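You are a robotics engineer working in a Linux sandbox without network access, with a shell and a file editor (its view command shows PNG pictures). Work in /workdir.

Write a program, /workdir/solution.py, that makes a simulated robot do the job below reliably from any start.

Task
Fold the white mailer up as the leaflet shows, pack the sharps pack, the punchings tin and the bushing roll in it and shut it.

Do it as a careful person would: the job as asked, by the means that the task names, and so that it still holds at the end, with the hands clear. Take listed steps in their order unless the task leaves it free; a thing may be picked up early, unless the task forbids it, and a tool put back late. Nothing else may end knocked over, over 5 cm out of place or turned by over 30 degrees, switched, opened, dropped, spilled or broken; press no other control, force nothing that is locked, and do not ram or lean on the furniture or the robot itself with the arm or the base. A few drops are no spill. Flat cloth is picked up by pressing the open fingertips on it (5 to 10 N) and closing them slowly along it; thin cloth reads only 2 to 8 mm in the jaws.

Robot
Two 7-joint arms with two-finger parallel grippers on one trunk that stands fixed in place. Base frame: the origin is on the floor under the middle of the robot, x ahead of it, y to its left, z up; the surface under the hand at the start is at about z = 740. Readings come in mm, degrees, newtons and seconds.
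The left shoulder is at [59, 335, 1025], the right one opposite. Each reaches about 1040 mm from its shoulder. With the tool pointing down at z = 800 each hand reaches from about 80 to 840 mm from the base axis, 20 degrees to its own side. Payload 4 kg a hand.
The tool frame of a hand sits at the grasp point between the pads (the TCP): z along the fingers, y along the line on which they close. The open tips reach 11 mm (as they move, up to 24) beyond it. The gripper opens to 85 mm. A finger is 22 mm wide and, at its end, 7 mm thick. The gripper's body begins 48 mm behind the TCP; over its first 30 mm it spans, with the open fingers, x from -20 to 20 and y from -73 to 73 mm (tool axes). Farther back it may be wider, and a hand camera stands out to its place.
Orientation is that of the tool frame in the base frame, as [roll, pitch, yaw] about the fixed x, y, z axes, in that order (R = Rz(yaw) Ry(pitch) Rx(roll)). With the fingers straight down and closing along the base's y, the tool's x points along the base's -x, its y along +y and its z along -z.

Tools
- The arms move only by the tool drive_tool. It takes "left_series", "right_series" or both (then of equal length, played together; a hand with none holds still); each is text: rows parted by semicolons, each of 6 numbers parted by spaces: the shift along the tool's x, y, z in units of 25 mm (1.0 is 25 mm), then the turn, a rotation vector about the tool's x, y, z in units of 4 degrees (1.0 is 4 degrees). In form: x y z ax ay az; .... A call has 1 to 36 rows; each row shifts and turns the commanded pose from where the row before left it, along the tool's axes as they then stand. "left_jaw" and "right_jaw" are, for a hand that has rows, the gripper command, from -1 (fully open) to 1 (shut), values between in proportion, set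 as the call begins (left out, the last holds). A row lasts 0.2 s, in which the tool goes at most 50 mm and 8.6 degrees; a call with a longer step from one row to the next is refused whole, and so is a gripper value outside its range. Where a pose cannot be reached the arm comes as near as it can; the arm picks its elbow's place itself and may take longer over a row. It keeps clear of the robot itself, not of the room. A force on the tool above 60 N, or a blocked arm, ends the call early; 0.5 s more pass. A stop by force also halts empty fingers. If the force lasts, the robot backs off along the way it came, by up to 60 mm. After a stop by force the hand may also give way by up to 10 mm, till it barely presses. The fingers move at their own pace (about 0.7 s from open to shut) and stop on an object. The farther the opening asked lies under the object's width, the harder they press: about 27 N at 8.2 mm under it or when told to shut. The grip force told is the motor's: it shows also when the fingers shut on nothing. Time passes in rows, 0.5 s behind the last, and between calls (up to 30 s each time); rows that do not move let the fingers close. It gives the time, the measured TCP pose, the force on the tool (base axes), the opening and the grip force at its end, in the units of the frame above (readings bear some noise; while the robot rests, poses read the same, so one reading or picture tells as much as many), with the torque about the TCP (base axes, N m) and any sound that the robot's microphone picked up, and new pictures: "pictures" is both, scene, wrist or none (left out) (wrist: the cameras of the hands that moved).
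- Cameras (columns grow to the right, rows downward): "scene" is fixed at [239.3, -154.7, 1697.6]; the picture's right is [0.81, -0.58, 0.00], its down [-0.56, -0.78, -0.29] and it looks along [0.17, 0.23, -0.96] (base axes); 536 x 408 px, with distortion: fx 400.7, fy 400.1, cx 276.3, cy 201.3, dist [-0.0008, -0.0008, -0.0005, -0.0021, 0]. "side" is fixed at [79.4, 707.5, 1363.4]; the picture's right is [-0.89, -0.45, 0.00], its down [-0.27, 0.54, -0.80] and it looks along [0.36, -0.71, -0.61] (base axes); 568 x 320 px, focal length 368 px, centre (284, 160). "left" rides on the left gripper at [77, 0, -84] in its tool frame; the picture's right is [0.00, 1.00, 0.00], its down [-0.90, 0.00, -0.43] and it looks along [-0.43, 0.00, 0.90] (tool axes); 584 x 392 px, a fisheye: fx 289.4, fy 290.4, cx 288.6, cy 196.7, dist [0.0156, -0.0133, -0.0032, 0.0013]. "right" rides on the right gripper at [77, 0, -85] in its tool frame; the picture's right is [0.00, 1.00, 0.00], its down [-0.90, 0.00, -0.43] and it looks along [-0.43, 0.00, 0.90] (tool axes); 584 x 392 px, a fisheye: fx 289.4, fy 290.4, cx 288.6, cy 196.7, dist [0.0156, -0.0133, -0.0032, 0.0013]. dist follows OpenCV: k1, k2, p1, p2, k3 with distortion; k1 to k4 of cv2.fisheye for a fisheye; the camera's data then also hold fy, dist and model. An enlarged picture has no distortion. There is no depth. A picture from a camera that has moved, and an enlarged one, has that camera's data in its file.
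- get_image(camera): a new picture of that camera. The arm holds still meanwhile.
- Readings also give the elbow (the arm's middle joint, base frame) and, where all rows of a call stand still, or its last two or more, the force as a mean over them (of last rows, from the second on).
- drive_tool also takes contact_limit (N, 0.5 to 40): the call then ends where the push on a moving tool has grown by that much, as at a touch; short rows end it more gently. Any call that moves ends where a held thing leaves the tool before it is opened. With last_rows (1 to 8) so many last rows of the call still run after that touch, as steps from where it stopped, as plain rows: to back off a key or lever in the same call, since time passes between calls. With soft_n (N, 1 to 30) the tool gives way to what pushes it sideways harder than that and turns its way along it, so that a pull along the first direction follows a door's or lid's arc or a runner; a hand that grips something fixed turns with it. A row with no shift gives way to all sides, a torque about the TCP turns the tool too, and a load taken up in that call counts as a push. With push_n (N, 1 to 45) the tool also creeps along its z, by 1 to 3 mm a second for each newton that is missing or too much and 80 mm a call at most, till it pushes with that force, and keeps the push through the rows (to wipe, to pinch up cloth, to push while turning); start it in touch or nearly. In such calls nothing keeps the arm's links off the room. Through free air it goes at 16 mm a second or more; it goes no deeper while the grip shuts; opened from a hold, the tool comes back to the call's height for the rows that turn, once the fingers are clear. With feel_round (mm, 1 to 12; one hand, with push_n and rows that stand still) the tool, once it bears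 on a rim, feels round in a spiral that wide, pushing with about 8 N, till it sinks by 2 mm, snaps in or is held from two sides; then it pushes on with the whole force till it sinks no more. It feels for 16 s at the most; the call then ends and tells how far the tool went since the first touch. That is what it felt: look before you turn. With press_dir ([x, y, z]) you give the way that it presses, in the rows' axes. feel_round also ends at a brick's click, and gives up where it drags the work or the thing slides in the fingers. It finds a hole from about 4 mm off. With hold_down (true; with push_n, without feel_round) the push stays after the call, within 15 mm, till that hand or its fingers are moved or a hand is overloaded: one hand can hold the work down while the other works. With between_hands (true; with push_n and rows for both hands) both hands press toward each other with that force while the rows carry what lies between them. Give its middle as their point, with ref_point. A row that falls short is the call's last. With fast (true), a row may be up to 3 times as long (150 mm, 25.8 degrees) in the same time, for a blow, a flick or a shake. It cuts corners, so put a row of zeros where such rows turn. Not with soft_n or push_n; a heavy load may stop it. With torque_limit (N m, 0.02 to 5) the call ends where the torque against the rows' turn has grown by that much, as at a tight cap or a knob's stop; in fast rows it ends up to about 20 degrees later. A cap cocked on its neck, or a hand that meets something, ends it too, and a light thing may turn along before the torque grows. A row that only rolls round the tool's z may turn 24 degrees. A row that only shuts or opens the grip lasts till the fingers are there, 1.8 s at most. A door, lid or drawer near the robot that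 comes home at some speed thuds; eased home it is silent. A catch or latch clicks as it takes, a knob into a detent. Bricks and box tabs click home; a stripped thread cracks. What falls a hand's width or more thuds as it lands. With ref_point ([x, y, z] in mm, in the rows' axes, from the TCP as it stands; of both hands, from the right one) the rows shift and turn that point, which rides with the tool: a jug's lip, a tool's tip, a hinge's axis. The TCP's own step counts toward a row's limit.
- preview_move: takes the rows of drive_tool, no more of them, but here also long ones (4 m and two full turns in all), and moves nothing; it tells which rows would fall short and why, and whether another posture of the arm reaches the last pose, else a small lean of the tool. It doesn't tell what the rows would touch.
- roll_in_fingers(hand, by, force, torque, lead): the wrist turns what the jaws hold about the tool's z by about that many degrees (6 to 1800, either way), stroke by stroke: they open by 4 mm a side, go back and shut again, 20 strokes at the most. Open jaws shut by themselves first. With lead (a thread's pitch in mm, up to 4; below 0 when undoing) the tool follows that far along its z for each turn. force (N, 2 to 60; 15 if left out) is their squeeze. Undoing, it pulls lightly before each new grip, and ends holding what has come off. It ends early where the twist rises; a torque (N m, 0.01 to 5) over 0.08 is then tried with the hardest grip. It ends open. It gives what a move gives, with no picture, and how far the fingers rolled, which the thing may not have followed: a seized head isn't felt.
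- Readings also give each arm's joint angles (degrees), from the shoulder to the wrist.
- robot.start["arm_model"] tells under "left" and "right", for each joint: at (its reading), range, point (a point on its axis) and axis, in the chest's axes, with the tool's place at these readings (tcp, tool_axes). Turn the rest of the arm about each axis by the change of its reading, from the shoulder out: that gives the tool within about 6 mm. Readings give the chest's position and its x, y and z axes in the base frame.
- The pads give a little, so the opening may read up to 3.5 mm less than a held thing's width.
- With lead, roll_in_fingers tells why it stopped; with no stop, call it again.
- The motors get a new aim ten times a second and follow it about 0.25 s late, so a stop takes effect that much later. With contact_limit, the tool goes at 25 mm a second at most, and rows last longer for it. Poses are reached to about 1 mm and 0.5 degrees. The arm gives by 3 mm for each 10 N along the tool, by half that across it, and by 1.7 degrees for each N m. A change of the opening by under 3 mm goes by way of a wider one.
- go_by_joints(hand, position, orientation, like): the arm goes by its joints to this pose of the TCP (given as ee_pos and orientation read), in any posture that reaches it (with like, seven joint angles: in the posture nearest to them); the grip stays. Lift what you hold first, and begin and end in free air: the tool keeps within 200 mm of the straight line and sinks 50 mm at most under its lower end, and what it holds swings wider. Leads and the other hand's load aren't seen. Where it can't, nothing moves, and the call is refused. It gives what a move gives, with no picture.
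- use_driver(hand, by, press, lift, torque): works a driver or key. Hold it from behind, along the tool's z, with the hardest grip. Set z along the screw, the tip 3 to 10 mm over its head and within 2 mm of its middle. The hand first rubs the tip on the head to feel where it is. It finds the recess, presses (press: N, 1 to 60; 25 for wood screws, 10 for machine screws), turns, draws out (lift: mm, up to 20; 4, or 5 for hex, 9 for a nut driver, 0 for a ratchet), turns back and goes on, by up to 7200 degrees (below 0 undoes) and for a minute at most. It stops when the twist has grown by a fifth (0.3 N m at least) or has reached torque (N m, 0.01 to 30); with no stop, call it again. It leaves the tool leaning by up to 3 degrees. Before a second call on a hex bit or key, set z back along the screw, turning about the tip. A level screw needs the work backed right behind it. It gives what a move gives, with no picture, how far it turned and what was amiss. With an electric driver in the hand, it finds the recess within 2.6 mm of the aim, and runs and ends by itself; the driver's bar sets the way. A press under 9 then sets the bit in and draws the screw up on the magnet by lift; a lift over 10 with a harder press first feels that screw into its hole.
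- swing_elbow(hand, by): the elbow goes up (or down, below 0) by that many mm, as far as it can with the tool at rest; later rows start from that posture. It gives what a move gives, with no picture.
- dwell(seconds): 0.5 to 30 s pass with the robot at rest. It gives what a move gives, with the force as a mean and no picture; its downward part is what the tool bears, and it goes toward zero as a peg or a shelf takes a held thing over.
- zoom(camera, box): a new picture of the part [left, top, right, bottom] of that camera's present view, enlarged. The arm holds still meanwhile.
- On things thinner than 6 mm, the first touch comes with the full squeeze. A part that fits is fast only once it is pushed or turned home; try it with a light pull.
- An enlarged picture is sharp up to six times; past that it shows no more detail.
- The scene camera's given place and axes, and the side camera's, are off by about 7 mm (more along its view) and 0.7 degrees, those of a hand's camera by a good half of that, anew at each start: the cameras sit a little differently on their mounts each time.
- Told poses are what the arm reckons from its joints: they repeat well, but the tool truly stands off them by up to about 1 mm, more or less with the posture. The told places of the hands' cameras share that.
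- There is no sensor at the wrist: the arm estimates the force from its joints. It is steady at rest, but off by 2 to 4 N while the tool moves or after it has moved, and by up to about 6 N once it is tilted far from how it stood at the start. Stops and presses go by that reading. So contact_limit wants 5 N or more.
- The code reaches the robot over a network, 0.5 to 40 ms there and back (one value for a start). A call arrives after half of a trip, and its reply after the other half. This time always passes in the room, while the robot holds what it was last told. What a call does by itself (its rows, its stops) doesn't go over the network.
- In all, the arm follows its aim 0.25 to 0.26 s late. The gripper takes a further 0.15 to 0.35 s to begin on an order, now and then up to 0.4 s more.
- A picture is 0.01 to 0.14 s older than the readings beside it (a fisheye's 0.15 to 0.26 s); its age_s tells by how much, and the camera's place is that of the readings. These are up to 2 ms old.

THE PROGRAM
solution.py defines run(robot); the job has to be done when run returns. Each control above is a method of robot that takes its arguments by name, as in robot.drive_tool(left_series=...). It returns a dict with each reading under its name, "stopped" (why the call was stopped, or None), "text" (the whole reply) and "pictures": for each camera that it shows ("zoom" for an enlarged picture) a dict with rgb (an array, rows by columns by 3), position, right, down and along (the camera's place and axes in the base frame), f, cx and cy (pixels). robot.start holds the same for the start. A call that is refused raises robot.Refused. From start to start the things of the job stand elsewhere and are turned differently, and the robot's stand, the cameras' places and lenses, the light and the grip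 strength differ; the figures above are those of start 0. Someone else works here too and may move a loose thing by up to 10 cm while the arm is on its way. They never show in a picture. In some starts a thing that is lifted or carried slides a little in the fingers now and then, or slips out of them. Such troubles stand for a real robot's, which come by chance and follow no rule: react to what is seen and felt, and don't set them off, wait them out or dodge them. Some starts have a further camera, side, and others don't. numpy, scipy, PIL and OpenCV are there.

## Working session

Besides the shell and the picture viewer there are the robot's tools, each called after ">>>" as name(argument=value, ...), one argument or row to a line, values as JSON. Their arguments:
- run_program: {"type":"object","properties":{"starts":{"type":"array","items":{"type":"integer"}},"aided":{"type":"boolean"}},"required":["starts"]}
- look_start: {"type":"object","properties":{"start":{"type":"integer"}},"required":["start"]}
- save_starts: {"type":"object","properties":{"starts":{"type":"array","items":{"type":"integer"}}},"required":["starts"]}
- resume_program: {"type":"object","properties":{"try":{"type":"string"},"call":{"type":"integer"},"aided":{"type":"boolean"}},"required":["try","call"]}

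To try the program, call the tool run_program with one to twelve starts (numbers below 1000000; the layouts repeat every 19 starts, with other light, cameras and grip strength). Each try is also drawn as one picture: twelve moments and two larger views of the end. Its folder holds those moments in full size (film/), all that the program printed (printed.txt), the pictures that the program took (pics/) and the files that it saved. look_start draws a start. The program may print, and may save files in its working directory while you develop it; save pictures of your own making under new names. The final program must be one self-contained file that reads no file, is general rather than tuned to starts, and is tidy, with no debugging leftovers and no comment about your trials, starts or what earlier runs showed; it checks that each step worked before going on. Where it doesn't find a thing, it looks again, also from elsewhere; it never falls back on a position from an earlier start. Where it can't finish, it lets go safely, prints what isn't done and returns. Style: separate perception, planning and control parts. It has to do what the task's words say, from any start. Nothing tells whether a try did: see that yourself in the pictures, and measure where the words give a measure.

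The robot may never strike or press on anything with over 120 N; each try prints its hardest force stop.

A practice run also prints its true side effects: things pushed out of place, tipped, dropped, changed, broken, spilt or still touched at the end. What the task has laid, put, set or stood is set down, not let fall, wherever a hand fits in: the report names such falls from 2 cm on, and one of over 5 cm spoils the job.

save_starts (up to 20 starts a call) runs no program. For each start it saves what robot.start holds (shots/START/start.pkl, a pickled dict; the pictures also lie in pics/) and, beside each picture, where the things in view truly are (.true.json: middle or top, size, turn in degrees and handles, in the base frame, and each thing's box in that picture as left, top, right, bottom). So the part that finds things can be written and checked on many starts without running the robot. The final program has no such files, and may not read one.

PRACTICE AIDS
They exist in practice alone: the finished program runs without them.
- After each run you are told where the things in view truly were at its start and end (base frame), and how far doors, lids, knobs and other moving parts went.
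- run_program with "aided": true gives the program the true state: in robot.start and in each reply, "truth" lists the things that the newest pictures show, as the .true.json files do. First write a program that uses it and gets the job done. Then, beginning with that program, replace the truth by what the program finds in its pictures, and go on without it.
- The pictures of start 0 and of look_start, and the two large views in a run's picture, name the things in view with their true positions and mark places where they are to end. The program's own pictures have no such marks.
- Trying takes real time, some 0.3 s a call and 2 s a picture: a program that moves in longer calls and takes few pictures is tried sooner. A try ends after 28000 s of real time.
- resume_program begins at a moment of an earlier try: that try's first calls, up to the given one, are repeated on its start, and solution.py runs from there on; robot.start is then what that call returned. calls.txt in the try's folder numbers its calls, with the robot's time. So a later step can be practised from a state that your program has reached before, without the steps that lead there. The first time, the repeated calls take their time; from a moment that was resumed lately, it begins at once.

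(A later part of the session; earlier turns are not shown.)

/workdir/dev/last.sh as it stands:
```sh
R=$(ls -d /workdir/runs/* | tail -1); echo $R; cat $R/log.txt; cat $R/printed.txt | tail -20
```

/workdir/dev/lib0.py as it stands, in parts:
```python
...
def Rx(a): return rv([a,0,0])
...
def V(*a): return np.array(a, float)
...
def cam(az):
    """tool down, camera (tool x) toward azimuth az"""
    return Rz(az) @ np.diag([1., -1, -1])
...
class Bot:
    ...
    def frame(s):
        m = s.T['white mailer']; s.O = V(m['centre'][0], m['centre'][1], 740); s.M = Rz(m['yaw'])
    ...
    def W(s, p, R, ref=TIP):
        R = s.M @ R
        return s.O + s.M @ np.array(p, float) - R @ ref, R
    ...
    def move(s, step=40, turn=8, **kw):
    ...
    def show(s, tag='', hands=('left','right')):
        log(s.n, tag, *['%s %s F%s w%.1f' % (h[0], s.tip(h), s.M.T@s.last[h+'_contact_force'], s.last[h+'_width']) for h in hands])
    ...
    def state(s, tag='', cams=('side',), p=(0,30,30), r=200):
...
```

>>> run_program(
  starts=[10],
  aided=true,
)

```text
start 10: the program ran to its end; ended at 61 s after 29 calls; force stops 0; side effects: spares mailer is still touched; picture: runs/005_start10/film.png
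truly, at the start (base frame, mm): white mailer middle [482.0, 26.0, 741.0], turned -81.0 degrees; sharps pack middle [668.0, -240.0, 748.0], turned -158.0 degrees; white mailer inside top [486.0, 27.0, 743.0], turned -81.0 degrees; punchings tin middle [369.0, -191.0, 749.0], turned 174.0 degrees; bushing roll middle [652.0, -148.0, 748.0], turned 136.0 degrees; care kit case middle [517.0, -395.0, 754.0], turned -90.0 degrees; white mailer left outer wall middle [464.0, 147.0, 741.0], turned to -0.0 degrees (shut 90.0, open 0.0); white mailer front wall middle [396.0, 13.0, 741.0], turned to 0.0 degrees (shut 90.0, open 0.0); white mailer left front ear middle [379.0, 128.0, 741.0], turned to -0.0 degrees (shut 90.0, open 0.0); white mailer left wall top middle [459.0, 179.0, 741.0], turned to 0.0 degrees (shut 90.0, open 0.0); white mailer back wall middle [570.0, 40.0, 741.0], turned to -0.0 degrees (shut 90.0, open 0.0); white mailer left back ear middle [550.0, 154.0, 741.0], turned to 0.0 degrees (shut 90.0, open 0.0); small cleaner bottle middle [587.0, -600.0, 786.0], turned -90.0 degrees; white mailer left inner wall middle [454.0, 211.0, 741.0], turned to 0.0 degrees (shut 90.0, open 0.0); white mailer right inner wall middle [511.0, -158.0, 741.0], turned to 0.0 degrees (shut 90.0, open 0.0); humidity gauge middle [447.0, -600.0, 755.0], turned -90.0 degrees
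truly, at the end (base frame, mm): white mailer middle [484.0, 26.0, 741.0], turned -80.0 degrees; sharps pack middle [668.0, -240.0, 748.0], turned -158.0 degrees; white mailer inside top [488.0, 26.0, 743.0], turned -80.0 degrees; punchings tin middle [369.0, -191.0, 749.0], turned 174.0 degrees; bushing roll middle [652.0, -148.0, 748.0], turned 136.0 degrees; white mailer left outer wall middle [464.0, 146.0, 741.0], turned to 0.0 degrees (shut 90.0, open 0.0); white mailer back wall middle [571.0, 40.0, 741.0], turned to 0.0 degrees (shut 90.0, open 0.0); white mailer front wall middle [398.0, 11.0, 742.0], turned to 1.0 degrees (shut 90.0, open 0.0); white mailer left back ear middle [551.0, 154.0, 742.0], turned to 0.0 degrees (shut 90.0, open 0.0); white mailer left wall top middle [459.0, 178.0, 742.0], turned to -0.0 degrees (shut 90.0, open 0.0); white mailer right front ear middle [418.0, -103.0, 742.0], turned to 0.0 degrees (shut 90.0, open 0.0); white mailer left front ear middle [380.0, 126.0, 742.0], turned to 0.0 degrees (shut 90.0, open 0.0); white mailer left inner wall middle [453.0, 210.0, 742.0], turned to -0.0 degrees (shut 90.0, open 0.0); white mailer lid middle [656.0, 55.0, 742.0], turned to -0.0 degrees (shut 90.0, open 0.0); white mailer left lid wing middle [640.0, 157.0, 741.0], turned to 0.0 degrees (shut 90.0, open 0.0); white mailer right outer wall middle [505.0, -95.0, 741.0], turned to 0.0 degrees (shut 90.0, open 0.0)
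truly, parts that move: white mailer left outer wall turns from 90 (shut) to 0 (open) degrees: -0 at the start, -0 to -0 on the way, 0 at the end; white mailer front wall turns from 90 (shut) to 0 (open) degrees: 0 at the start, 0 to 1.1 on the way, 1 at the end; white mailer left front ear turns from 90 (shut) to 0 (open) degrees: -0 at the start, -0 to -0 on the way, 0 at the end; white mailer left wall top turns from 90 (shut) to 0 (open) degrees: 0 at the start, 0 to 0 on the way, -0 at the end; white mailer back wall turns from 90 (shut) to 0 (open) degrees: -0 at the start, -0 to -0 on the way, 0 at the end; white mailer left back ear turns from 90 (shut) to 0 (open) degrees: 0 at the start, 0 to 0 on the way, 0 at the end; white mailer left inner wall turns from 90 (shut) to 0 (open) degrees: 0 at the start, 0 to 0 on the way, -0 at the end; white mailer right inner wall turns from 90 (shut) to 0 (open) degrees: 0 at the start, 0 to 0 on the way, -0 at the end
```

```bash
sh /workdir/dev/last.sh
```

```text
/workdir/runs/005_start10
1 above l [-39.8  19.7  59.8] F[-0.4 -0.2  2.1] w0.0 r [  44.9 -135.5   59.8] F[-0.1  0.   0.3] w0.0
2 r10 l [-40.   19.3   9.7] F[ 0.3 -0.9  3.7] w0.0 r [  45.1 -135.4    0.7] F[0.8 0.4 1.4] w0.0
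3 hold l [-39.3  19.6   5.9] F[-2.7 -2.9 15.2] w0.0 r [  44.7 -135.5    1.1] F[1.  0.8 0.9] w0.0
4 y-127.0 l [-39.3  19.5   6. ] F[-3.3 -3.1 16.3] w0.0 r [  44.5 -127.7    1.7] F[ 1.5 -0.5  0.7] w0.0
5 y-126.0 l [-39.3  19.5   6. ] F[-3.4 -3.  16.1] w0.0 r [  44.8 -126.9    1.6] F[ 1.1 -0.2  0.5] w0.0
6 y-125.0 l [-39.3  19.6   6. ] F[-3.1 -2.9 16.2] w0.0 r [  44.8 -126.8    1.6] F[ 1.5 -2.   0.8] w0.0
7 y-124.5 l [-39.3  19.7   6. ] F[-3.1 -2.8 16. ] w0.0 r [  44.9 -126.7    1.6] F[ 1.9 -1.7  0.6] w0.0
8 y-124.0 l [-39.2  20.1   6. ] F[-3.3 -2.3 16. ] w0.0 r [  44.7 -126.2    0.8] F[ 1.3 -2.1  1.1] w0.0
9 y-123.5 l [-39.5  20.4   5.9] F[-2.9 -2.2 15.6] w0.0 r [  44.8 -126.     0.8] F[ 1.9 -3.6  2.3] w0.0
10 10 l [-39.2  20.9   5.9] F[-2.2 -1.7 15.7] w0.0 r [  44.4 -123.2   10.8] F[-1.5  0.  -0.9] w0.0
11 # 10  [484.0, 26.0, 741.0] -80.0 0 F=1 B=0 lid=0 LFe=0 LBe=0 RFe=0 Lo=0 Lt=-0 Li=-0 Ro=0 Lw=0
12 30 l [-39.2  20.9   5.9] F[-2.2 -1.6 15.8] w0.0 r [  44.8 -116.6   28.7] F[1.3 1.2 1.2] w0.0
13 # 30  [484.0, 26.0, 741.0] -80.0 0 F=1 B=0 lid=0 LFe=0 LBe=0 RFe=0 Lo=0 Lt=-0 Li=-0 Ro=0 Lw=0
14 90 l [-39.2  20.9   5.9] F[-1.9 -1.8 16.2] w0.0 r [ 44.7 -72.6  29.3] F[-0.7 -0.9  0.2] w0.0
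15 # 90  [484.0, 26.0, 741.0] -80.0 0 F=1 B=0 lid=0 LFe=0 LBe=0 RFe=0 Lo=0 Lt=-0 Li=-0 Ro=0 Rt=-0
16 off l [-39.2  20.9   5.9] F[-2.  -1.8 16.1] w0.0 r [  44.6 -135.4   30.4] F[0.3 1.4 2. ] w0.0
17 # off  [484.0, 26.0, 741.0] -80.0 0 F=1 B=0 lid=0 LFe=0 LBe=0 RFe=0 Lo=0 Lt=-0 Li=-0 Ro=0 Lw=0
18 # off10  [484.0, 26.0, 741.0] -80.0 0 F=1 B=0 lid=-0 LFe=0 LBe=0 RFe=0 Lo=0 Lt=-0 Li=-0 Ro=0 Lw=0
19 120 l [-39.   21.2   5.8] F[-1.9 -1.9 15.8] w0.0 r [ 44.6 -50.   39.9] F[-0.8 -0.1 -0.2] w0.0
20 # 120  [484.0, 26.0, 741.0] -80.0 0 F=1 B=0 LFe=0 LBe=0 RFe=0 Lo=0 Lt=-0 Li=-0 Ro=0 Rt=-0 Ri=-0
21 off l [-39.   21.2   5.8] F[-1.8 -2.  15.4] w0.0 r [  44.9 -135.1   30. ] F[-1.2  1.1  1.9] w0.0
22 # off  [484.0, 26.0, 741.0] -80.0 0 F=1 B=0 lid=-0 LFe=0 LBe=0 RFe=0 Lo=0 Lt=-0 Li=-0 Ro=0 Lw=0
23 150 l [-39.   21.2   5.8] F[-2.1 -2.3 14.9] w0.0 r [ 44.3 -31.8  25.1] F[-2.   1.   1.1] w0.0
24 # 150  [484.0, 26.0, 741.0] -80.0 0 F=1 B=0 LFe=0 LBe=0 RFe=0 RBe=0 Lo=0 Lt=-0 Li=-0 Ro=0 Rt=-0
25 off l [-39.   21.2   5.8] F[-1.9 -2.  14.9] w0.0 r [  45.1 -134.9   44.7] F[1.  0.1 0.2] w0.0
26 # off  [484.0, 26.0, 741.0] -80.0 0 F=1 B=0 lid=-0 LFe=0 LBe=0 RFe=0 Lo=0 Lt=-0 Li=-0 Ro=0 Lw=0
27 # off20  [484.0, 26.0, 741.0] -80.0 0 F=1 B=0 lid=-0 LFe=0 LBe=0 RFe=0 Lo=0 Lt=-0 Li=-0 Ro=0 Lw=0
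```

```bash
cd /workdir; cat > dev/e1.py <<'EOF'
def run(robot):
    b = Bot(robot); b.frame(); W = b.W
    RL = Rx(-15)@cam(-90); RR = cam(-90); X=25
    b.move(left=W([X,45,60], RL,V(0,0,11)), right=W([X,-135,60], RR), left_jaw=-1, right_jaw=1); b.show('above')
    b.move(right=W([X,-135,1], RR), left=W([X,45,10], RL,V(0,0,11)),step=15); b.show('r10')
    b.move(left=W([X,45,-4], RL,V(0,0,11)),step=3); b.show('hold')
    for y in (-127,-126,-125,-124,-123,-122,-121,-120): 
        b.move(right=W([X,y,0.5], RR)); b.show('y%.1f'%y)
        if (b.M.T@b.last['right_contact_force'])[1]<-6: break
    r0=-y-70
    S=lambda t:b.state(t,cams=('right',),p=(0,-60,20),r=150)
    def P(a,r=r0): return W([X,-59-r*np.cos(np.radians(a))-11,0.5+r*np.sin(np.radians(a))],RR)
    for a in (2,4,7,10,15): b.move(right=P(a),step=1); b.show(str(a)); S(str(a))
    b.move(right=[P(a) for a in range(16,31,2)]); b.show('30'); S('30')
    if b.T['white mailer front wall']['now']<10: return
    S=lambda t:b.state(t,cams=('side','right'),p=(0,-60,20),r=150)
    b.move(right=[W([X,-100,25],RR),W([X,-72,30],RR)],step=5); b.show('90'); S('90')
    b.move(right=[W([X,-135,30],RR)],step=10); b.show('off'); S('off')
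    robot.dwell(seconds=10); S('off10')
    b.move(right=[W([X,-135,5],RR),W([X,-72,30],RR),W([X,-50,40],Rx(15)@RR)],step=8); b.show('120'); S('120')
    b.move(right=[W([X,-135,30],RR)],step=10); b.show('off'); S('off')
    b.move(right=[W([X,-135,5],RR),W([X,-50,40],Rx(15)@RR),W([X,-32,25],Rx(20)@RR)],step=8); b.show('150'); S('150')
    b.move(right=[W([X,-50,45],Rx(20)@RR),W([X,-135,45],RR)],step=10); b.show('off'); S('off')
    robot.dwell(seconds=20); S('off20')
EOF
cat dev/lib0.py dev/e1.py > solution.py
```

```text
(no output)
```

>>> run_program(
  starts=[10],
  aided=true,
)

```text
start 10: the program ran to its end; ended at 20 s after 23 calls; force stops 0; side effects: spares mailer is still touched; spares mailer front is still touched; picture: runs/006_start10/film.png
truly, at the start (base frame, mm): white mailer middle [482.0, 26.0, 741.0], turned -81.0 degrees; sharps pack middle [668.0, -240.0, 748.0], turned -158.0 degrees; white mailer inside top [486.0, 27.0, 743.0], turned -81.0 degrees; punchings tin middle [369.0, -191.0, 749.0], turned 174.0 degrees; bushing roll middle [652.0, -148.0, 748.0], turned 136.0 degrees; care kit case middle [517.0, -395.0, 754.0], turned -90.0 degrees; white mailer left outer wall middle [464.0, 147.0, 741.0], turned to -0.0 degrees (shut 90.0, open 0.0); white mailer front wall middle [396.0, 13.0, 741.0], turned to 0.0 degrees (shut 90.0, open 0.0); white mailer left front ear middle [379.0, 128.0, 741.0], turned to -0.0 degrees (shut 90.0, open 0.0); white mailer left wall top middle [459.0, 179.0, 741.0], turned to 0.0 degrees (shut 90.0, open 0.0); white mailer back wall middle [570.0, 40.0, 741.0], turned to -0.0 degrees (shut 90.0, open 0.0); white mailer left back ear middle [550.0, 154.0, 741.0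], turned to 0.0 degrees (shut 90.0, open 0.0); small cleaner bottle middle [587.0, -600.0, 786.0], turned -90.0 degrees; white mailer left inner wall middle [454.0, 211.0, 741.0], turned to 0.0 degrees (shut 90.0, open 0.0); white mailer right inner wall middle [511.0, -158.0, 741.0], turned to 0.0 degrees (shut 90.0, open 0.0); humidity gauge middle [447.0, -600.0, 755.0], turned -90.0 degrees
truly, at the end (base frame, mm): white mailer middle [488.0, 26.0, 748.0], turned -81.0 degrees; sharps pack middle [668.0, -240.0, 748.0], turned -158.0 degrees; white mailer inside top [492.0, 27.0, 749.0], turned -81.0 degrees; punchings tin middle [369.0, -191.0, 749.0], turned 174.0 degrees; bushing roll middle [652.0, -148.0, 748.0], turned 136.0 degrees; white mailer back wall middle [575.0, 40.0, 741.0], turned to 6.5 degrees (shut 90.0, open 0.0); white mailer front wall middle [402.0, 13.0, 760.0], turned to 3.8 degrees (shut 90.0, open 0.0); white mailer right back ear middle [591.0, -75.0, 741.0], turned to 0.0 degrees (shut 90.0, open 0.0); white mailer right front ear middle [421.0, -102.0, 760.0], turned to 0.0 degrees (shut 90.0, open 0.0); white mailer right outer wall middle [507.0, -95.0, 749.0], turned to 0.8 degrees (shut 90.0, open 0.0); white mailer lid middle [660.0, 53.0, 742.0], turned to -0.0 degrees (shut 90.0, open 0.0); white mailer right wall top middle [512.0, -127.0, 749.0], turned to -0.0 degrees (shut 90.0, open 0.0); white mailer left back ear middle [555.0, 154.0, 742.0], turned to 0.0 degrees (shut 90.0, open 0.0); white mailer left front ear middle [385.0, 128.0, 760.0], turned to -0.0 degrees (shut 90.0, open 0.0); white mailer right lid wing middle [677.0, -49.0, 742.0], turned to 0.0 degrees (shut 90.0, open 0.0); white mailer left outer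 wall middle [469.0, 147.0, 749.0], turned to 0.7 degrees (shut 90.0, open 0.0)
truly, parts that move: white mailer left outer wall turns from 90 (shut) to 0 (open) degrees: -0 at the start, -0 to 0.7 on the way, 0.7 at the end; white mailer front wall turns from 90 (shut) to 0 (open) degrees: 0 at the start, 0 to 3.8 on the way, 3.8 at the end; white mailer left front ear turns from 90 (shut) to 0 (open) degrees: -0 at the start, -0 to -0 on the way, -0 at the end; white mailer left wall top turns from 90 (shut) to 0 (open) degrees: 0 at the start, 0 to 0 on the way, 0 at the end; white mailer back wall turns from 90 (shut) to 0 (open) degrees: -0 at the start, -0 to 6.5 on the way, 6.5 at the end; white mailer left back ear turns from 90 (shut) to 0 (open) degrees: 0 at the start, 0 to 0 on the way, 0 at the end; white mailer left inner wall turns from 90 (shut) to 0 (open) degrees: 0 at the start, 0 to 0 on the way, 0 at the end; white mailer right inner wall turns from 90 (shut) to 0 (open) degrees: 0 at the start, 0 to 0 on the way, 0 at the end
```

```bash
sh /workdir/dev/last.sh
```

```text
/workdir/runs/006_start10
1 above l [25.4 41.7 47.4] F[-2.   0.4  2.5] w85.1 r [  25.5 -135.3   59.7] F[-0.5 -0.2 -0.6] w0.0
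2 r10 l [25.2 41.  -2.7] F[ 0.  -1.6  5. ] w85.1 r [  25.7 -135.2    0.6] F[0.4 0.5 0.5] w0.0
3 hold l [25.9 41.7 -7.7] F[-5.  -6.7 20.1] w85.5 r [  25.4 -135.3    1.1] F[1.5 1.  0.3] w0.0
4 y-127.0 l [26.  41.9 -7.7] F[-5.4 -6.5 20.1] w85.5 r [  24.8 -127.4    0.6] F[ 0.9  0.1 -0.9] w0.0
5 y-126.0 l [26.1 41.9 -7.7] F[-4.9 -6.3 20.2] w85.5 r [  25.2 -126.6    0.5] F[-0.7  0.1  0.6] w0.0
6 y-125.0 l [26.1 42.  -7.7] F[-4.7 -6.3 20. ] w85.5 r [  24.9 -126.6    0.5] F[ 1.3 -0.4  0.1] w0.0
7 y-124.0 l [26.3 42.4 -7.6] F[-3.8 -5.4 19.5] w85.5 r [  24.9 -126.     0.4] F[ 0.9 -2.9  1.1] w0.0
8 y-123.0 l [27.  43.4 -7.7] F[-2.7 -3.6 18.5] w85.5 r [  25.2 -125.3    0.6] F[ 0.  -3.   1.6] w0.0
9 y-122.0 l [27.  43.4 -7.7] F[-2.7 -3.4 18.7] w85.5 r [  25.2 -125.3    0.6] F[-0.1 -2.9  1.7] w0.0
10 y-121.0 l [26.9 43.8 -7.7] F[-2.2 -3.  18.2] w85.5 r [  25.2 -124.5    0.7] F[-0.1 -5.   2.8] w0.0
11 y-120.0 l [26.8 43.9 -7.5] F[-2.1 -2.7 18.3] w85.5 r [  25.1 -124.3    0.7] F[-0.2 -5.2  2.6] w0.0
12 2 l [26.8 44.2 -7.6] F[-1.8 -2.3 18.5] w85.5 r [  25.1 -124.1    0.9] F[ 0.  -5.1  0.8] w0.0
13 # 2  [485.0, 26.0, 742.0] -81.0 0 F=0 B=0 lid=0 LFe=-0 LBe=0 RFe=0 RBe=0 Lo=0 Ro=0 Rt=-0 Rw=-0
14 4 l [26.8 44.5 -7.6] F[-1.8 -1.7 18.2] w85.5 r [  25.1 -124.1    2.4] F[ 1.8 -5.   0.5] w0.0
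15 # 4  [485.0, 26.0, 742.0] -81.0 0 F=1 B=0 lid=-0 LFe=-0 LBe=0 RFe=0 RBe=0 Lo=0 Ro=0 Rt=-0 Rw=0
16 7 l [26.9 44.8 -7.6] F[-1.9 -1.  18.9] w85.5 r [  25.1 -123.9    5.1] F[ 1.5 -4.6 -0.1] w0.0
17 # 7  [486.0, 26.0, 743.0] -81.0 1 F=1 B=1 lid=-0 LFe=-0 LBe=0 RFe=0 RBe=0 Lo=0 Ro=0 Rt=-0 Rw=0
18 10 l [26.9 44.9 -7.6] F[-1.7 -0.9 18.8] w85.5 r [  25.1 -123.5    7.9] F[ 0.6 -5.  -1.2] w0.0
19 # 10  [486.0, 26.0, 743.0] -81.0 2 F=1 B=2 lid=-0 LFe=-0 LBe=0 RFe=0 RBe=0 Lo=0 Ro=0 Rt=-0 Rw=0
20 15 l [27.  45.  -7.5] F[-1.6 -1.  18.8] w85.5 r [  25.4 -123.2   12. ] F[ 0.  -6.1  0.7] w0.0
21 # 15  [486.0, 26.0, 745.0] -81.0 3 F=2 B=3 lid=-0 LFe=-0 LBe=0 RFe=0 RBe=0 Lo=0 Ro=0 Rt=-0 Rw=0
22 30 l [26.8 46.9 -7.4] F[-1.5  1.4 18.5] w85.5 r [  25.4 -120.3   24.3] F[  0.4 -10.9  -0.1] w0.0
23 # 30  [488.0, 26.0, 748.0] -81.0 7 F=4 B=6 lid=-0 LFe=-0 LBe=0 RFe=0 RBe=0 Lo=1 Ro=1 Rt=-0 Rw=0
```

```bash
cd /workdir; sed -i 's/\[X,45,/[X,5,/g; s/RL = Rx(-15)/RL = Rx(-30)/; s/\[X,5,-4\]/[X,5,0]/; s/\[X,5,10\]/[X,5,14]/; s/for a in (2,4,7,10,15)/for a in (5,15)/; s/(-127,-126,-125,-124,-123,-122,-121,-120)/(-126,-121)/' dev/e1.py
cat dev/lib0.py dev/e1.py > solution.py
```

```text
(no output)
```

>>> run_program(
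  starts=[10],
  aided=true,
)

```text
start 10: the program ran to its end; ended at 13 s after 11 calls; force stops 0; side effects: spares mailer is still touched; picture: runs/007_start10/film.png
truly, at the start (base frame, mm): white mailer middle [482.0, 26.0, 741.0], turned -81.0 degrees; sharps pack middle [668.0, -240.0, 748.0], turned -158.0 degrees; white mailer inside top [486.0, 27.0, 743.0], turned -81.0 degrees; punchings tin middle [369.0, -191.0, 749.0], turned 174.0 degrees; bushing roll middle [652.0, -148.0, 748.0], turned 136.0 degrees; care kit case middle [517.0, -395.0, 754.0], turned -90.0 degrees; white mailer left outer wall middle [464.0, 147.0, 741.0], turned to -0.0 degrees (shut 90.0, open 0.0); white mailer front wall middle [396.0, 13.0, 741.0], turned to 0.0 degrees (shut 90.0, open 0.0); white mailer left front ear middle [379.0, 128.0, 741.0], turned to -0.0 degrees (shut 90.0, open 0.0); white mailer left wall top middle [459.0, 179.0, 741.0], turned to 0.0 degrees (shut 90.0, open 0.0); white mailer back wall middle [570.0, 40.0, 741.0], turned to -0.0 degrees (shut 90.0, open 0.0); white mailer left back ear middle [550.0, 154.0, 741.0], turned to 0.0 degrees (shut 90.0, open 0.0); small cleaner bottle middle [587.0, -600.0, 786.0], turned -90.0 degrees; white mailer left inner wall middle [454.0, 211.0, 741.0], turned to 0.0 degrees (shut 90.0, open 0.0); white mailer right inner wall middle [511.0, -158.0, 741.0], turned to 0.0 degrees (shut 90.0, open 0.0); humidity gauge middle [447.0, -600.0, 755.0], turned -90.0 degrees
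truly, at the end (base frame, mm): white mailer middle [485.0, 26.0, 741.0], turned -81.0 degrees; sharps pack middle [668.0, -240.0, 748.0], turned -158.0 degrees; white mailer inside top [489.0, 27.0, 743.0], turned -81.0 degrees; punchings tin middle [369.0, -191.0, 749.0], turned 174.0 degrees; bushing roll middle [652.0, -148.0, 748.0], turned 136.0 degrees; white mailer front wall middle [398.0, 12.0, 741.0], turned to 0.0 degrees (shut 90.0, open 0.0); white mailer back wall middle [572.0, 40.0, 741.0], turned to 0.0 degrees (shut 90.0, open 0.0); white mailer right outer wall middle [504.0, -95.0, 742.0], turned to 0.1 degrees (shut 90.0, open 0.0); white mailer right front ear middle [417.0, -102.0, 742.0], turned to 0.0 degrees (shut 90.0, open 0.0); white mailer right back ear middle [589.0, -75.0, 742.0], turned to 0.0 degrees (shut 90.0, open 0.0); white mailer right wall top middle [509.0, -127.0, 742.0], turned to -0.0 degrees (shut 90.0, open 0.0); white mailer left outer wall middle [466.0, 147.0, 741.0], turned to 0.0 degrees (shut 90.0, open 0.0); white mailer left front ear middle [381.0, 127.0, 742.0], turned to 0.0 degrees (shut 90.0, open 0.0); white mailer right inner wall middle [514.0, -158.0, 742.0], turned to -0.0 degrees (shut 90.0, open 0.0); white mailer left back ear middle [552.0, 154.0, 742.0], turned to 0.0 degrees (shut 90.0, open 0.0); white mailer lid middle [657.0, 53.0, 742.0], turned to -0.0 degrees (shut 90.0, open 0.0)
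truly, parts that move: white mailer left outer wall turns from 90 (shut) to 0 (open) degrees: -0 at the start, -0 to -0 on the way, 0 at the end; white mailer front wall turns from 90 (shut) to 0 (open) degrees: 0 at the start, 0 to 2.9 on the way, 0 at the end; white mailer left front ear turns from 90 (shut) to 0 (open) degrees: -0 at the start, -0 to -0 on the way, 0 at the end; white mailer left wall top turns from 90 (shut) to 0 (open) degrees: 0 at the start, 0 to 0 on the way, 0 at the end; white mailer back wall turns from 90 (shut) to 0 (open) degrees: -0 at the start, -0 to -0 on the way, 0 at the end; white mailer left back ear turns from 90 (shut) to 0 (open) degrees: 0 at the start, 0 to 0 on the way, 0 at the end; white mailer left inner wall turns from 90 (shut) to 0 (open) degrees: 0 at the start, 0 to 0 on the way, 0 at the end; white mailer right inner wall turns from 90 (shut) to 0 (open) degrees: 0 at the start, 0 to 0 on the way, -0 at the end
```

```bash
sh /workdir/dev/last.sh
```

```text
/workdir/runs/007_start10
1 above l [24.9 -2.2 48.6] F[-1.3  0.1  3.1] w85.1 r [  24.8 -136.3   58.9] F[-1.  -0.3 -0.4] w0.0
2 r10 l [24.5 -2.2  2. ] F[-0.6 -1.3  5.3] w85.1 r [  25.3 -135.8    0.4] F[0.4 0.2 1.2] w0.0
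3 hold l [25.7 -1.4 -3.6] F[-3.9 -5.  19.3] w85.5 r [  25.2 -135.8    0.8] F[1.3 0.9 1. ] w0.0
4 y-126.0 l [25.8 -1.4 -3.6] F[-4.2 -4.9 19.4] w85.5 r [  24.9 -126.7    0.3] F[ 0.1 -0.6 -0.8] w0.0
5 y-121.0 l [26.3 -0.  -3.6] F[-2.  -1.6 17.7] w85.5 r [  25.1 -125.1    0.3] F[ 1.8 -4.5  1.3] w0.0
6 5 l [26.3 -0.  -3.7] F[-2.  -1.4 18.2] w85.5 r [  25.1 -125.     3.2] F[ 1.2 -4.4  0.1] w0.0
7 # 5  [484.0, 26.0, 741.0] -81.0 0 F=3 B=0 lid=-0 LFe=0 LBe=0 RFe=0 RBe=0 Lo=0 Ro=0 Rt=-0 Ri=-0
8 15 l [26.5  0.4 -3.7] F[-1.4 -1.  17.7] w85.5 r [  24.9 -119.6   13.4] F[-1.  -0.  -1.8] w0.0
9 # 15  [485.0, 26.0, 741.0] -81.0 0 F=0 B=0 lid=-0 LFe=0 LBe=0 RFe=0 RBe=0 Lo=0 Ro=0 Rt=-0 Ri=-0
10 30 l [26.5  0.4 -3.7] F[-1.3 -1.  17.9] w85.5 r [  25.1 -114.4   26.5] F[0.1 0.3 0.2] w0.0
11 # 30  [485.0, 26.0, 741.0] -81.0 0 F=0 B=0 lid=-0 LFe=0 LBe=0 RFe=0 RBe=0 Lo=0 Ro=0 Rt=-0 Ri=-0
```

```bash
cd /workdir; sed -i 's/\[X,5,0\]/[X,5,-6]/; s/for a in (5,15)/for a in (5,8,11,15)/; s/(-126,-121)/(-126,-120,-114)/; s/<-6: break/<-16: break/' dev/e1.py
cat dev/lib0.py dev/e1.py > solution.py
```

```text
(no output)
```

>>> run_program(
  starts=[10],
  aided=true,
)

```text
start 10: the program ran to its end; ended at 64 s after 40 calls; force stops 0; side effects: spares mailer is still touched; picture: runs/008_start10/film.png
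truly, at the start (base frame, mm): white mailer middle [482.0, 26.0, 741.0], turned -81.0 degrees; sharps pack middle [668.0, -240.0, 748.0], turned -158.0 degrees; white mailer inside top [486.0, 27.0, 743.0], turned -81.0 degrees; punchings tin middle [369.0, -191.0, 749.0], turned 174.0 degrees; bushing roll middle [652.0, -148.0, 748.0], turned 136.0 degrees; care kit case middle [517.0, -395.0, 754.0], turned -90.0 degrees; white mailer left outer wall middle [464.0, 147.0, 741.0], turned to -0.0 degrees (shut 90.0, open 0.0); white mailer front wall middle [396.0, 13.0, 741.0], turned to 0.0 degrees (shut 90.0, open 0.0); white mailer left front ear middle [379.0, 128.0, 741.0], turned to -0.0 degrees (shut 90.0, open 0.0); white mailer left wall top middle [459.0, 179.0, 741.0], turned to 0.0 degrees (shut 90.0, open 0.0); white mailer back wall middle [570.0, 40.0, 741.0], turned to -0.0 degrees (shut 90.0, open 0.0); white mailer left back ear middle [550.0, 154.0, 741.0], turned to 0.0 degrees (shut 90.0, open 0.0); small cleaner bottle middle [587.0, -600.0, 786.0], turned -90.0 degrees; white mailer left inner wall middle [454.0, 211.0, 741.0], turned to 0.0 degrees (shut 90.0, open 0.0); white mailer right inner wall middle [511.0, -158.0, 741.0], turned to 0.0 degrees (shut 90.0, open 0.0); humidity gauge middle [447.0, -600.0, 755.0], turned -90.0 degrees
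truly, at the end (base frame, mm): white mailer middle [489.0, 26.0, 741.0], turned -81.0 degrees; sharps pack middle [668.0, -240.0, 748.0], turned -158.0 degrees; white mailer inside top [493.0, 27.0, 743.0], turned -81.0 degrees; punchings tin middle [369.0, -191.0, 749.0], turned 174.0 degrees; bushing roll middle [652.0, -148.0, 748.0], turned 136.0 degrees; white mailer back wall middle [576.0, 40.0, 742.0], turned to 0.1 degrees (shut 90.0, open 0.0); white mailer front wall middle [403.0, 12.0, 743.0], turned to 3.5 degrees (shut 90.0, open 0.0); white mailer right outer wall middle [509.0, -95.0, 742.0], turned to 0.6 degrees (shut 90.0, open 0.0); white mailer right back ear middle [593.0, -75.0, 742.0], turned to 0.4 degrees (shut 90.0, open 0.0); white mailer right front ear middle [422.0, -102.0, 743.0], turned to 0.2 degrees (shut 90.0, open 0.0); white mailer right wall top middle [514.0, -127.0, 742.0], turned to -0.0 degrees (shut 90.0, open 0.0); white mailer left outer wall middle [470.0, 147.0, 742.0], turned to 0.1 degrees (shut 90.0, open 0.0); white mailer right inner wall middle [519.0, -158.0, 742.0], turned to -0.0 degrees (shut 90.0, open 0.0); white mailer left back ear middle [557.0, 154.0, 742.0], turned to 0.0 degrees (shut 90.0, open 0.0); white mailer left front ear middle [385.0, 127.0, 743.0], turned to 0.1 degrees (shut 90.0, open 0.0); white mailer lid middle [662.0, 54.0, 742.0], turned to -0.1 degrees (shut 90.0, open 0.0)
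truly, parts that move: white mailer left outer wall turns from 90 (shut) to 0 (open) degrees: -0 at the start, -0 to 0.2 on the way, 0.1 at the end; white mailer front wall turns from 90 (shut) to 0 (open) degrees: 0 at the start, 0 to 19.4 on the way, 3.5 at the end; white mailer left front ear turns from 90 (shut) to 0 (open) degrees: -0 at the start, -0 to 0.1 on the way, 0.1 at the end; white mailer left wall top turns from 90 (shut) to 0 (open) degrees: 0 at the start, 0 to 0 on the way, 0 at the end; white mailer back wall turns from 90 (shut) to 0 (open) degrees: -0 at the start, -0 to 0.1 on the way, 0.1 at the end; white mailer left back ear turns from 90 (shut) to 0 (open) degrees: 0 at the start, 0 to 0 on the way, 0 at the end; white mailer left inner wall turns from 90 (shut) to 0 (open) degrees: 0 at the start, 0 to 0 on the way, 0 at the end; white mailer right inner wall turns from 90 (shut) to 0 (open) degrees: 0 at the start, 0 to 0 on the way, -0 at the end
```

```bash
sh /workdir/dev/last.sh
```

```text
/workdir/runs/008_start10
1 above l [24.9 -2.2 48.6] F[-1.3  0.1  3.1] w85.1 r [  24.8 -136.3   58.9] F[-1.  -0.3 -0.4] w0.0
2 r10 l [24.5 -2.2  2. ] F[-0.6 -1.3  5.3] w85.1 r [  25.3 -135.8    0.4] F[0.4 0.2 1.2] w0.0
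3 hold l [25.8 -1.4 -3.8] F[-6.2 -5.3 29.5] w85.5 r [  25.2 -135.8    0.8] F[1.7 1.  0.7] w0.0
4 y-126.0 l [25.9 -1.4 -3.8] F[-6.4 -5.2 29.3] w85.5 r [  24.9 -126.8    0.3] F[-0.8  0.8  1.1] w0.0
5 y-120.0 l [26.3 -0.7 -3.7] F[-4.9 -3.9 28.3] w85.5 r [  25.6 -125.7    0.4] F[ 0.6 -6.8  4.7] w0.0
6 y-114.0 l [27.6  2.5 -4.3] F[-2.1  0.8 25.7] w86.1 r [  25.7 -122.3    0.5] F[  2.6 -11.9   5.3] w0.0
7 5 l [27.5  2.7 -4.3] F[-2.4  0.7 26. ] w86.1 r [  25.9 -122.2    1.5] F[  0.6 -10.7   0.6] w0.0
8 # 5  [487.0, 26.0, 741.0] -81.0 0 F=1 B=0 lid=-0 LFe=0 LBe=0 RFe=0 RBe=0 Lo=0 Ro=0 Rt=-0 Ri=-0
9 8 l [27.4  2.7 -4.4] F[-2.4  0.7 26.1] w86.1 r [  26.  -121.9    4.2] F[ 0.  -9.9 -0.3] w0.0
10 # 8  [487.0, 26.0, 741.0] -81.0 0 F=4 B=0 lid=-0 LFe=0 LBe=0 RFe=0 RBe=0 Lo=0 Ro=0 Rt=-0 Ri=-0
11 11 l [27.5  2.8 -4.4] F[-2.5  0.6 26. ] w86.1 r [  25.8 -121.6    6.3] F[ -0.8 -10.1  -1.1] w0.0
12 # 11  [487.0, 26.0, 741.0] -81.0 0 F=6 B=0 lid=-0 LFe=0 LBe=0 RFe=0 RBe=0 Lo=0 Ro=0 Rt=-0 Ri=-0
13 15 l [27.4  3.1 -4.4] F[-2.5  1.3 26.1] w86.1 r [  25.6 -121.1    9. ] F[ 1.  -9.4 -1.2] w0.0
14 # 15  [488.0, 26.0, 741.0] -81.0 0 F=8 B=0 lid=-0 LFe=0 LBe=0 RFe=0 RBe=0 Lo=0 Ro=0 Rt=-0 Ri=-0
15 30 l [27.3  3.7 -4.2] F[-2.3  2.8 25.7] w86.1 r [  25.9 -117.6   19.8] F[ 2.7 -9.6 -1. ] w0.0
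16 # 30  [489.0, 26.0, 741.0] -81.0 0 F=19 B=0 lid=-0 LFe=0 LBe=0 RFe=0 RBe=0 Lo=0 Ro=0 Rt=-0 Ri=-0
17 90 l [27.3  4.1 -4.4] F[-1.9  2.4 25.7] w86.5 r [ 25.6 -72.7  29.6] F[-2.  -0.3  0.6] w0.0
19 # 90  [490.0, 26.0, 741.0] -81.0 0 F=4 B=0 lid=-0 LFe=0 LBe=0 RFe=0 RBe=0 Lo=0 Ro=1 Rt=-0 Ri=-0
20 off l [27.3  4.1 -4.4] F[-2.   2.5 25.9] w86.5 r [  24.6 -135.7   29.4] F[ 1.1 -0.3 -0.5] w0.0
22 # off  [490.0, 26.0, 741.0] -81.0 0 F=4 B=0 lid=-0 LFe=0 LBe=0 RFe=0 RBe=0 Lo=0 Ro=1 Rt=-0 Ri=-0
24 # off10  [490.0, 26.0, 741.0] -81.0 0 F=4 B=0 lid=-0 LFe=0 LBe=0 RFe=0 RBe=0 Lo=0 Ro=1 Rt=-0 Ri=-0
25 120 l [27.3  3.9 -4.4] F[-2.2  1.8 25.6] w86.5 r [ 24.6 -51.   40.2] F[-0.9 -1.5  0.2] w0.0
27 # 120  [490.0, 26.0, 741.0] -81.0 0 F=4 B=0 lid=-0 LFe=0 LBe=0 RFe=0 RBe=0 Lo=0 Ro=1 Rt=-0 Ri=-0
28 off l [27.3  3.9 -4.4] F[-2.3  1.7 25.4] w86.5 r [  24.8 -135.2   30.1] F[-1.   1.6  2.2] w0.0
30 # off  [490.0, 26.0, 741.0] -81.0 0 F=4 B=0 lid=-0 LFe=0 LBe=0 RFe=0 RBe=0 Lo=0 Ro=1 Rt=-0 Ri=-0
31 150 l [27.4  3.7 -4.4] F[-2.1  1.9 25.1] w86.5 r [ 25.  -33.1  24.7] F[0.3 0.8 2.7] w0.0
33 # 150  [490.0, 26.0, 741.0] -81.0 0 F=4 B=0 lid=-0 LFe=0 LBe=0 RFe=0 RBe=0 Lo=0 Ro=1 Rt=-0 Ri=-0
34 off l [27.4  3.7 -4.4] F[-2.1  1.3 26. ] w86.5 r [  25.1 -135.9   46.1] F[0.8 0.9 0.7] w0.0
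36 # off  [490.0, 26.0, 741.0] -81.0 0 F=4 B=0 lid=-0 LFe=0 LBe=0 RFe=0 RBe=0 Lo=0 Ro=1 Rt=-0 Ri=-0
38 # off20  [489.0, 26.0, 741.0] -81.0 0 F=4 B=0 lid=-0 LFe=0 LBe=0 RFe=0 RBe=0 Lo=0 Ro=1 Rt=-0 Ri=-0
```

```bash
cd /workdir; cat > dev/e1.py <<'EOF'
def run(robot):
    b = Bot(robot); b.frame(); W = b.W
    RL = Rx(-30)@cam(-90); RR = cam(-90); X=25
    b.move(left=W([X,15,60], RL,V(0,0,11)), right=W([X,-135,60], RR), left_jaw=-1, right_jaw=1)
    b.move(right=W([X,-135,1], RR), left=W([X,15,14], RL,V(0,0,11)),step=15)
    b.move(left=W([X,15,-6], RL,V(0,0,11)),step=3); b.show('hold')
    b.move(right=W([X,-114,0.5], RR),step=3); b.show('push')
    S=lambda t:b.state(t,cams=('right',))
    def P(a): 
        c,s=np.cos(np.radians(a)),np.sin(np.radians(a))
        return W([X,-59-56*c-11+12*c,0.5+(56-3)*s],RR)
    b.move(right=[P(a) for a in range(3,41,3)]); b.show('39',['right']); S('39')
    b.frame()
    b.move(right=[W([X,-130,30],RR),W([X,-132,2],RR)],step=8); S('off')
    if b.T['white mailer front wall']['now']<8: return
    S=lambda t:b.state(t,cams=('side','right'),p=(0,-60,20),r=150)
    b.move(right=[W([X,-110,3],RR),W([X,-72,20],RR)],step=5); b.show('90',['right']); S('90')
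    b.move(right=[W([X,-135,20],RR)],step=10); S('off')
    robot.dwell(seconds=20); S('off20')
    b.move(right=[W([X,-72,30],RR),W([X,-50,40],Rx(15)@RR)],step=8); b.show('120',['right']); S('120')
    b.move(right=[W([X,-135,30],RR)],step=10); S('off')
    b.move(right=[W([X,-72,30],RR),W([X,-50,40],Rx(15)@RR)],step=8); robot.dwell(seconds=20); S('120 held')
    b.move(right=[W([X,-135,30],RR)],step=10); S('off')
    b.move(right=[W([X,-50,40],Rx(15)@RR),W([X,-32,25],Rx(20)@RR)],step=8); b.show('150',['right']); S('150')
    b.move(right=[W([X,-50,45],Rx(20)@RR),W([X,-135,45],RR)],step=10); S('off')
    robot.dwell(seconds=20); S('off20')
EOF
cat dev/lib0.py dev/e1.py > solution.py
```

```text
(no output)
```

>>> run_program(
  starts=[10],
  aided=true,
)

```text
start 10: the program ran to its end; ended at 97 s after 39 calls; force stops 0; side effects: spares mailer is still touched; picture: runs/009_start10/film.png
truly, at the start (base frame, mm): white mailer middle [482.0, 26.0, 741.0], turned -81.0 degrees; sharps pack middle [668.0, -240.0, 748.0], turned -158.0 degrees; white mailer inside top [486.0, 27.0, 743.0], turned -81.0 degrees; punchings tin middle [369.0, -191.0, 749.0], turned 174.0 degrees; bushing roll middle [652.0, -148.0, 748.0], turned 136.0 degrees; care kit case middle [517.0, -395.0, 754.0], turned -90.0 degrees; white mailer left outer wall middle [464.0, 147.0, 741.0], turned to -0.0 degrees (shut 90.0, open 0.0); white mailer front wall middle [396.0, 13.0, 741.0], turned to 0.0 degrees (shut 90.0, open 0.0); white mailer left front ear middle [379.0, 128.0, 741.0], turned to -0.0 degrees (shut 90.0, open 0.0); white mailer left wall top middle [459.0, 179.0, 741.0], turned to 0.0 degrees (shut 90.0, open 0.0); white mailer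 back wall middle [570.0, 40.0, 741.0], turned to -0.0 degrees (shut 90.0, open 0.0); white mailer left back ear middle [550.0, 154.0, 741.0], turned to 0.0 degrees (shut 90.0, open 0.0); small cleaner bottle middle [587.0, -600.0, 786.0], turned -90.0 degrees; white mailer left inner wall middle [454.0, 211.0, 741.0], turned to 0.0 degrees (shut 90.0, open 0.0); white mailer right inner wall middle [511.0, -158.0, 741.0], turned to 0.0 degrees (shut 90.0, open 0.0); humidity gauge middle [447.0, -600.0, 755.0], turned -90.0 degrees
truly, at the end (base frame, mm): white mailer middle [520.0, 32.0, 741.0], turned -81.0 degrees; sharps pack middle [668.0, -240.0, 748.0], turned -158.0 degrees; white mailer inside top [524.0, 33.0, 743.0], turned -81.0 degrees; punchings tin middle [369.0, -191.0, 749.0], turned 174.0 degrees; bushing roll middle [652.0, -148.0, 748.0], turned 136.0 degrees; white mailer front wall middle [434.0, 19.0, 748.0], turned to 12.7 degrees (shut 90.0, open 0.0); white mailer right outer wall middle [538.0, -89.0, 742.0], turned to 0.6 degrees (shut 90.0, open 0.0); white mailer back wall middle [607.0, 46.0, 742.0], turned to 0.0 degrees (shut 90.0, open 0.0); white mailer right front ear middle [452.0, -95.0, 748.0], turned to 0.0 degrees (shut 90.0, open 0.0); white mailer right wall top middle [543.0, -121.0, 742.0], turned to -0.1 degrees (shut 90.0, open 0.0); white mailer right back ear middle [623.0, -69.0, 742.0], turned to 0.4 degrees (shut 90.0, open 0.0); white mailer left outer wall middle [501.0, 153.0, 742.0], turned to 0.1 degrees (shut 90.0, open 0.0); white mailer right inner wall middle [548.0, -152.0, 742.0], turned to -0.0 degrees (shut 90.0, open 0.0); white mailer left front ear middle [417.0, 134.0, 748.0], turned to 0.0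 degrees (shut 90.0, open 0.0); white mailer left back ear middle [587.0, 160.0, 742.0], turned to 0.1 degrees (shut 90.0, open 0.0); white mailer left wall top middle [496.0, 185.0, 742.0], turned to -0.1 degrees (shut 90.0, open 0.0)
truly, parts that move: white mailer left outer wall turns from 90 (shut) to 0 (open) degrees: -0 at the start, -0 to 0.2 on the way, 0.1 at the end; white mailer front wall turns from 90 (shut) to 0 (open) degrees: 0 at the start, 0 to 33.3 on the way, 12.7 at the end; white mailer left front ear turns from 90 (shut) to 0 (open) degrees: -0 at the start, -0 to -0 on the way, 0 at the end; white mailer left wall top turns from 90 (shut) to 0 (open) degrees: 0 at the start, -0.1 to 0 on the way, -0.1 at the end; white mailer back wall turns from 90 (shut) to 0 (open) degrees: -0 at the start, -0 to 0.1 on the way, 0 at the end; white mailer left back ear turns from 90 (shut) to 0 (open) degrees: 0 at the start, 0 to 0.1 on the way, 0.1 at the end; white mailer left inner wall turns from 90 (shut) to 0 (open) degrees: 0 at the start, 0 to 0 on the way, 0 at the end; white mailer right inner wall turns from 90 (shut) to 0 (open) degrees: 0 at the start, 0 to 0 on the way, -0 at the end
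```

```bash
sh /workdir/dev/last.sh | cut -c1-75
```

```text
/workdir/runs/009_start10
3 hold l [26.   8.5 -3.8] F[-7.7 -7.5 29.2] w85.5 r [  25.3 -135.5    0.9] 
4 push l [27.8 12.4 -4.1] F[-1.9 -0.6 24.7] w86.1 r [  25.1 -122.6    0.5] 
5 39 r [  25.6 -112.2   32.4] F[  0.2 -11.1   0.9] w0.0
6 # 39  [488.0, 26.0, 741.0] -81.0 0 F=33 B=0 lid=-0 LFe=0 LBe=0 RFe=0 RBe=
8 # off  [488.0, 26.0, 741.0] -81.0 0 F=11 B=0 lid=-0 LFe=0 LBe=0 RFe=0 RBe
9 90 r [ 23.9 -85.8  19.7] F[ -0.  -22.    6.9] w0.0
11 # 90  [521.0, 33.0, 741.0] -81.0 0 F=30 B=0 LFe=0 LBe=0 RFe=0 RBe=0 Lo=0
14 # off  [521.0, 33.0, 741.0] -81.0 0 F=13 B=0 LFe=0 LBe=0 RFe=0 RBe=0 Lo=
16 # off20  [521.0, 33.0, 741.0] -81.0 0 F=13 B=0 LFe=0 LBe=0 RFe=0 RBe=0 L
17 120 r [ 25.1 -50.3  39.5] F[ 0.8 -0.8  0.1] w0.0
19 # 120  [521.0, 33.0, 741.0] -81.0 0 F=13 B=0 LFe=0 LBe=0 RFe=0 RBe=0 Lo=
22 # off  [521.0, 33.0, 741.0] -81.0 0 F=13 B=0 LFe=0 LBe=0 RFe=0 RBe=0 Lo=
25 # 120 held  [520.0, 33.0, 741.0] -81.0 0 F=13 B=0 LFe=0 LBe=0 RFe=0 RBe=
28 # off  [520.0, 33.0, 741.0] -81.0 0 F=13 B=0 LFe=0 LBe=0 RFe=0 RBe=0 Lo=
29 150 r [ 24.7 -32.9  23.7] F[-0.2 -1.7  2.7] w0.0
31 # 150  [520.0, 33.0, 741.0] -81.0 0 F=13 B=0 LFe=0 LBe=0 RFe=0 RBe=0 Lo=
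34 # off  [520.0, 32.0, 741.0] -81.0 0 F=13 B=0 LFe=0 LBe=0 RFe=0 RBe=0 Lo=
36 # off20  [520.0, 32.0, 741.0] -81.0 0 F=13 B=0 LFe=0 LBe=0 RFe=0 RBe=0 L
```

```bash
cd /workdir; cat > dev/e1.py <<'EOF'
def run(robot):
    b = Bot(robot); b.frame(); W = b.W
    RL = Rx(-30)@cam(-90); RR = cam(-90); X=25
    b.move(left=W([X,15,60], RL,V(0,0,11)), right=W([X,-135,60], RR), left_jaw=-1, right_jaw=1)
    b.move(right=W([X,-135,1], RR), left=W([X,15,14], RL,V(0,0,11)),step=15)
    b.move(left=W([X,15,-6], RL,V(0,0,11)),step=3); b.show('hold')
    b.move(right=W([X,-114,0.5], RR),step=3); b.show('push')
    S=lambda t:b.state(t,cams=('right',))
    def P(a,pre=12,dz=0.5): 
        c,s=np.cos(np.radians(a)),np.sin(np.radians(a))
        return W([X,-59-56*c-11+pre*c,dz+(56-pre/4)*s],RR)
    b.move(right=[P(a) for a in range(3,41,3)]); b.show('39',['right']); S('39')
    b.frame()
    b.move(right=[W([X,-130,30],RR),W([X,-132,1],RR)],step=8); S('off')
    if b.T['white mailer front wall']['now']<8: return
    b.move(right=[P(a,6,-9) for a in range(11,60,4)],step=5); b.show('59',['right']); S('59')
    b.move(right=[W([X,-135,30],RR)],step=10); S('off')
    b.frame()
    def Q(a,r=40):
        c,s=np.cos(np.radians(a)),np.sin(np.radians(a))
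        return W([X,-59-r*c-1.5*s,1.4+r*s-1.5*c],Rx(40)@RR,V(-11,0,24))
    b.move(right=[W([X,-125,22],Rx(40)@RR,V(-11,0,24))],step=10)
    for top,wait in ((90,0),(90,0),(90,20),(120,0),(150,0),(165,0)):
        b.move(right=[Q(30,50),Q(45,45)]+[Q(a) for a in range(60,top+1,15)],step=8); b.show(str(top),['right'])
        if wait: robot.dwell(seconds=wait)
        S(str(top))
        b.move(right=[Q(a) for a in range(top,59,-15)]+[W([X,-115,22],Rx(40)@RR,V(-11,0,24))],step=15); S('off')
        robot.dwell(seconds=15); S('off15')
EOF
cat dev/lib0.py dev/e1.py > solution.py
```

```text
(no output)
```

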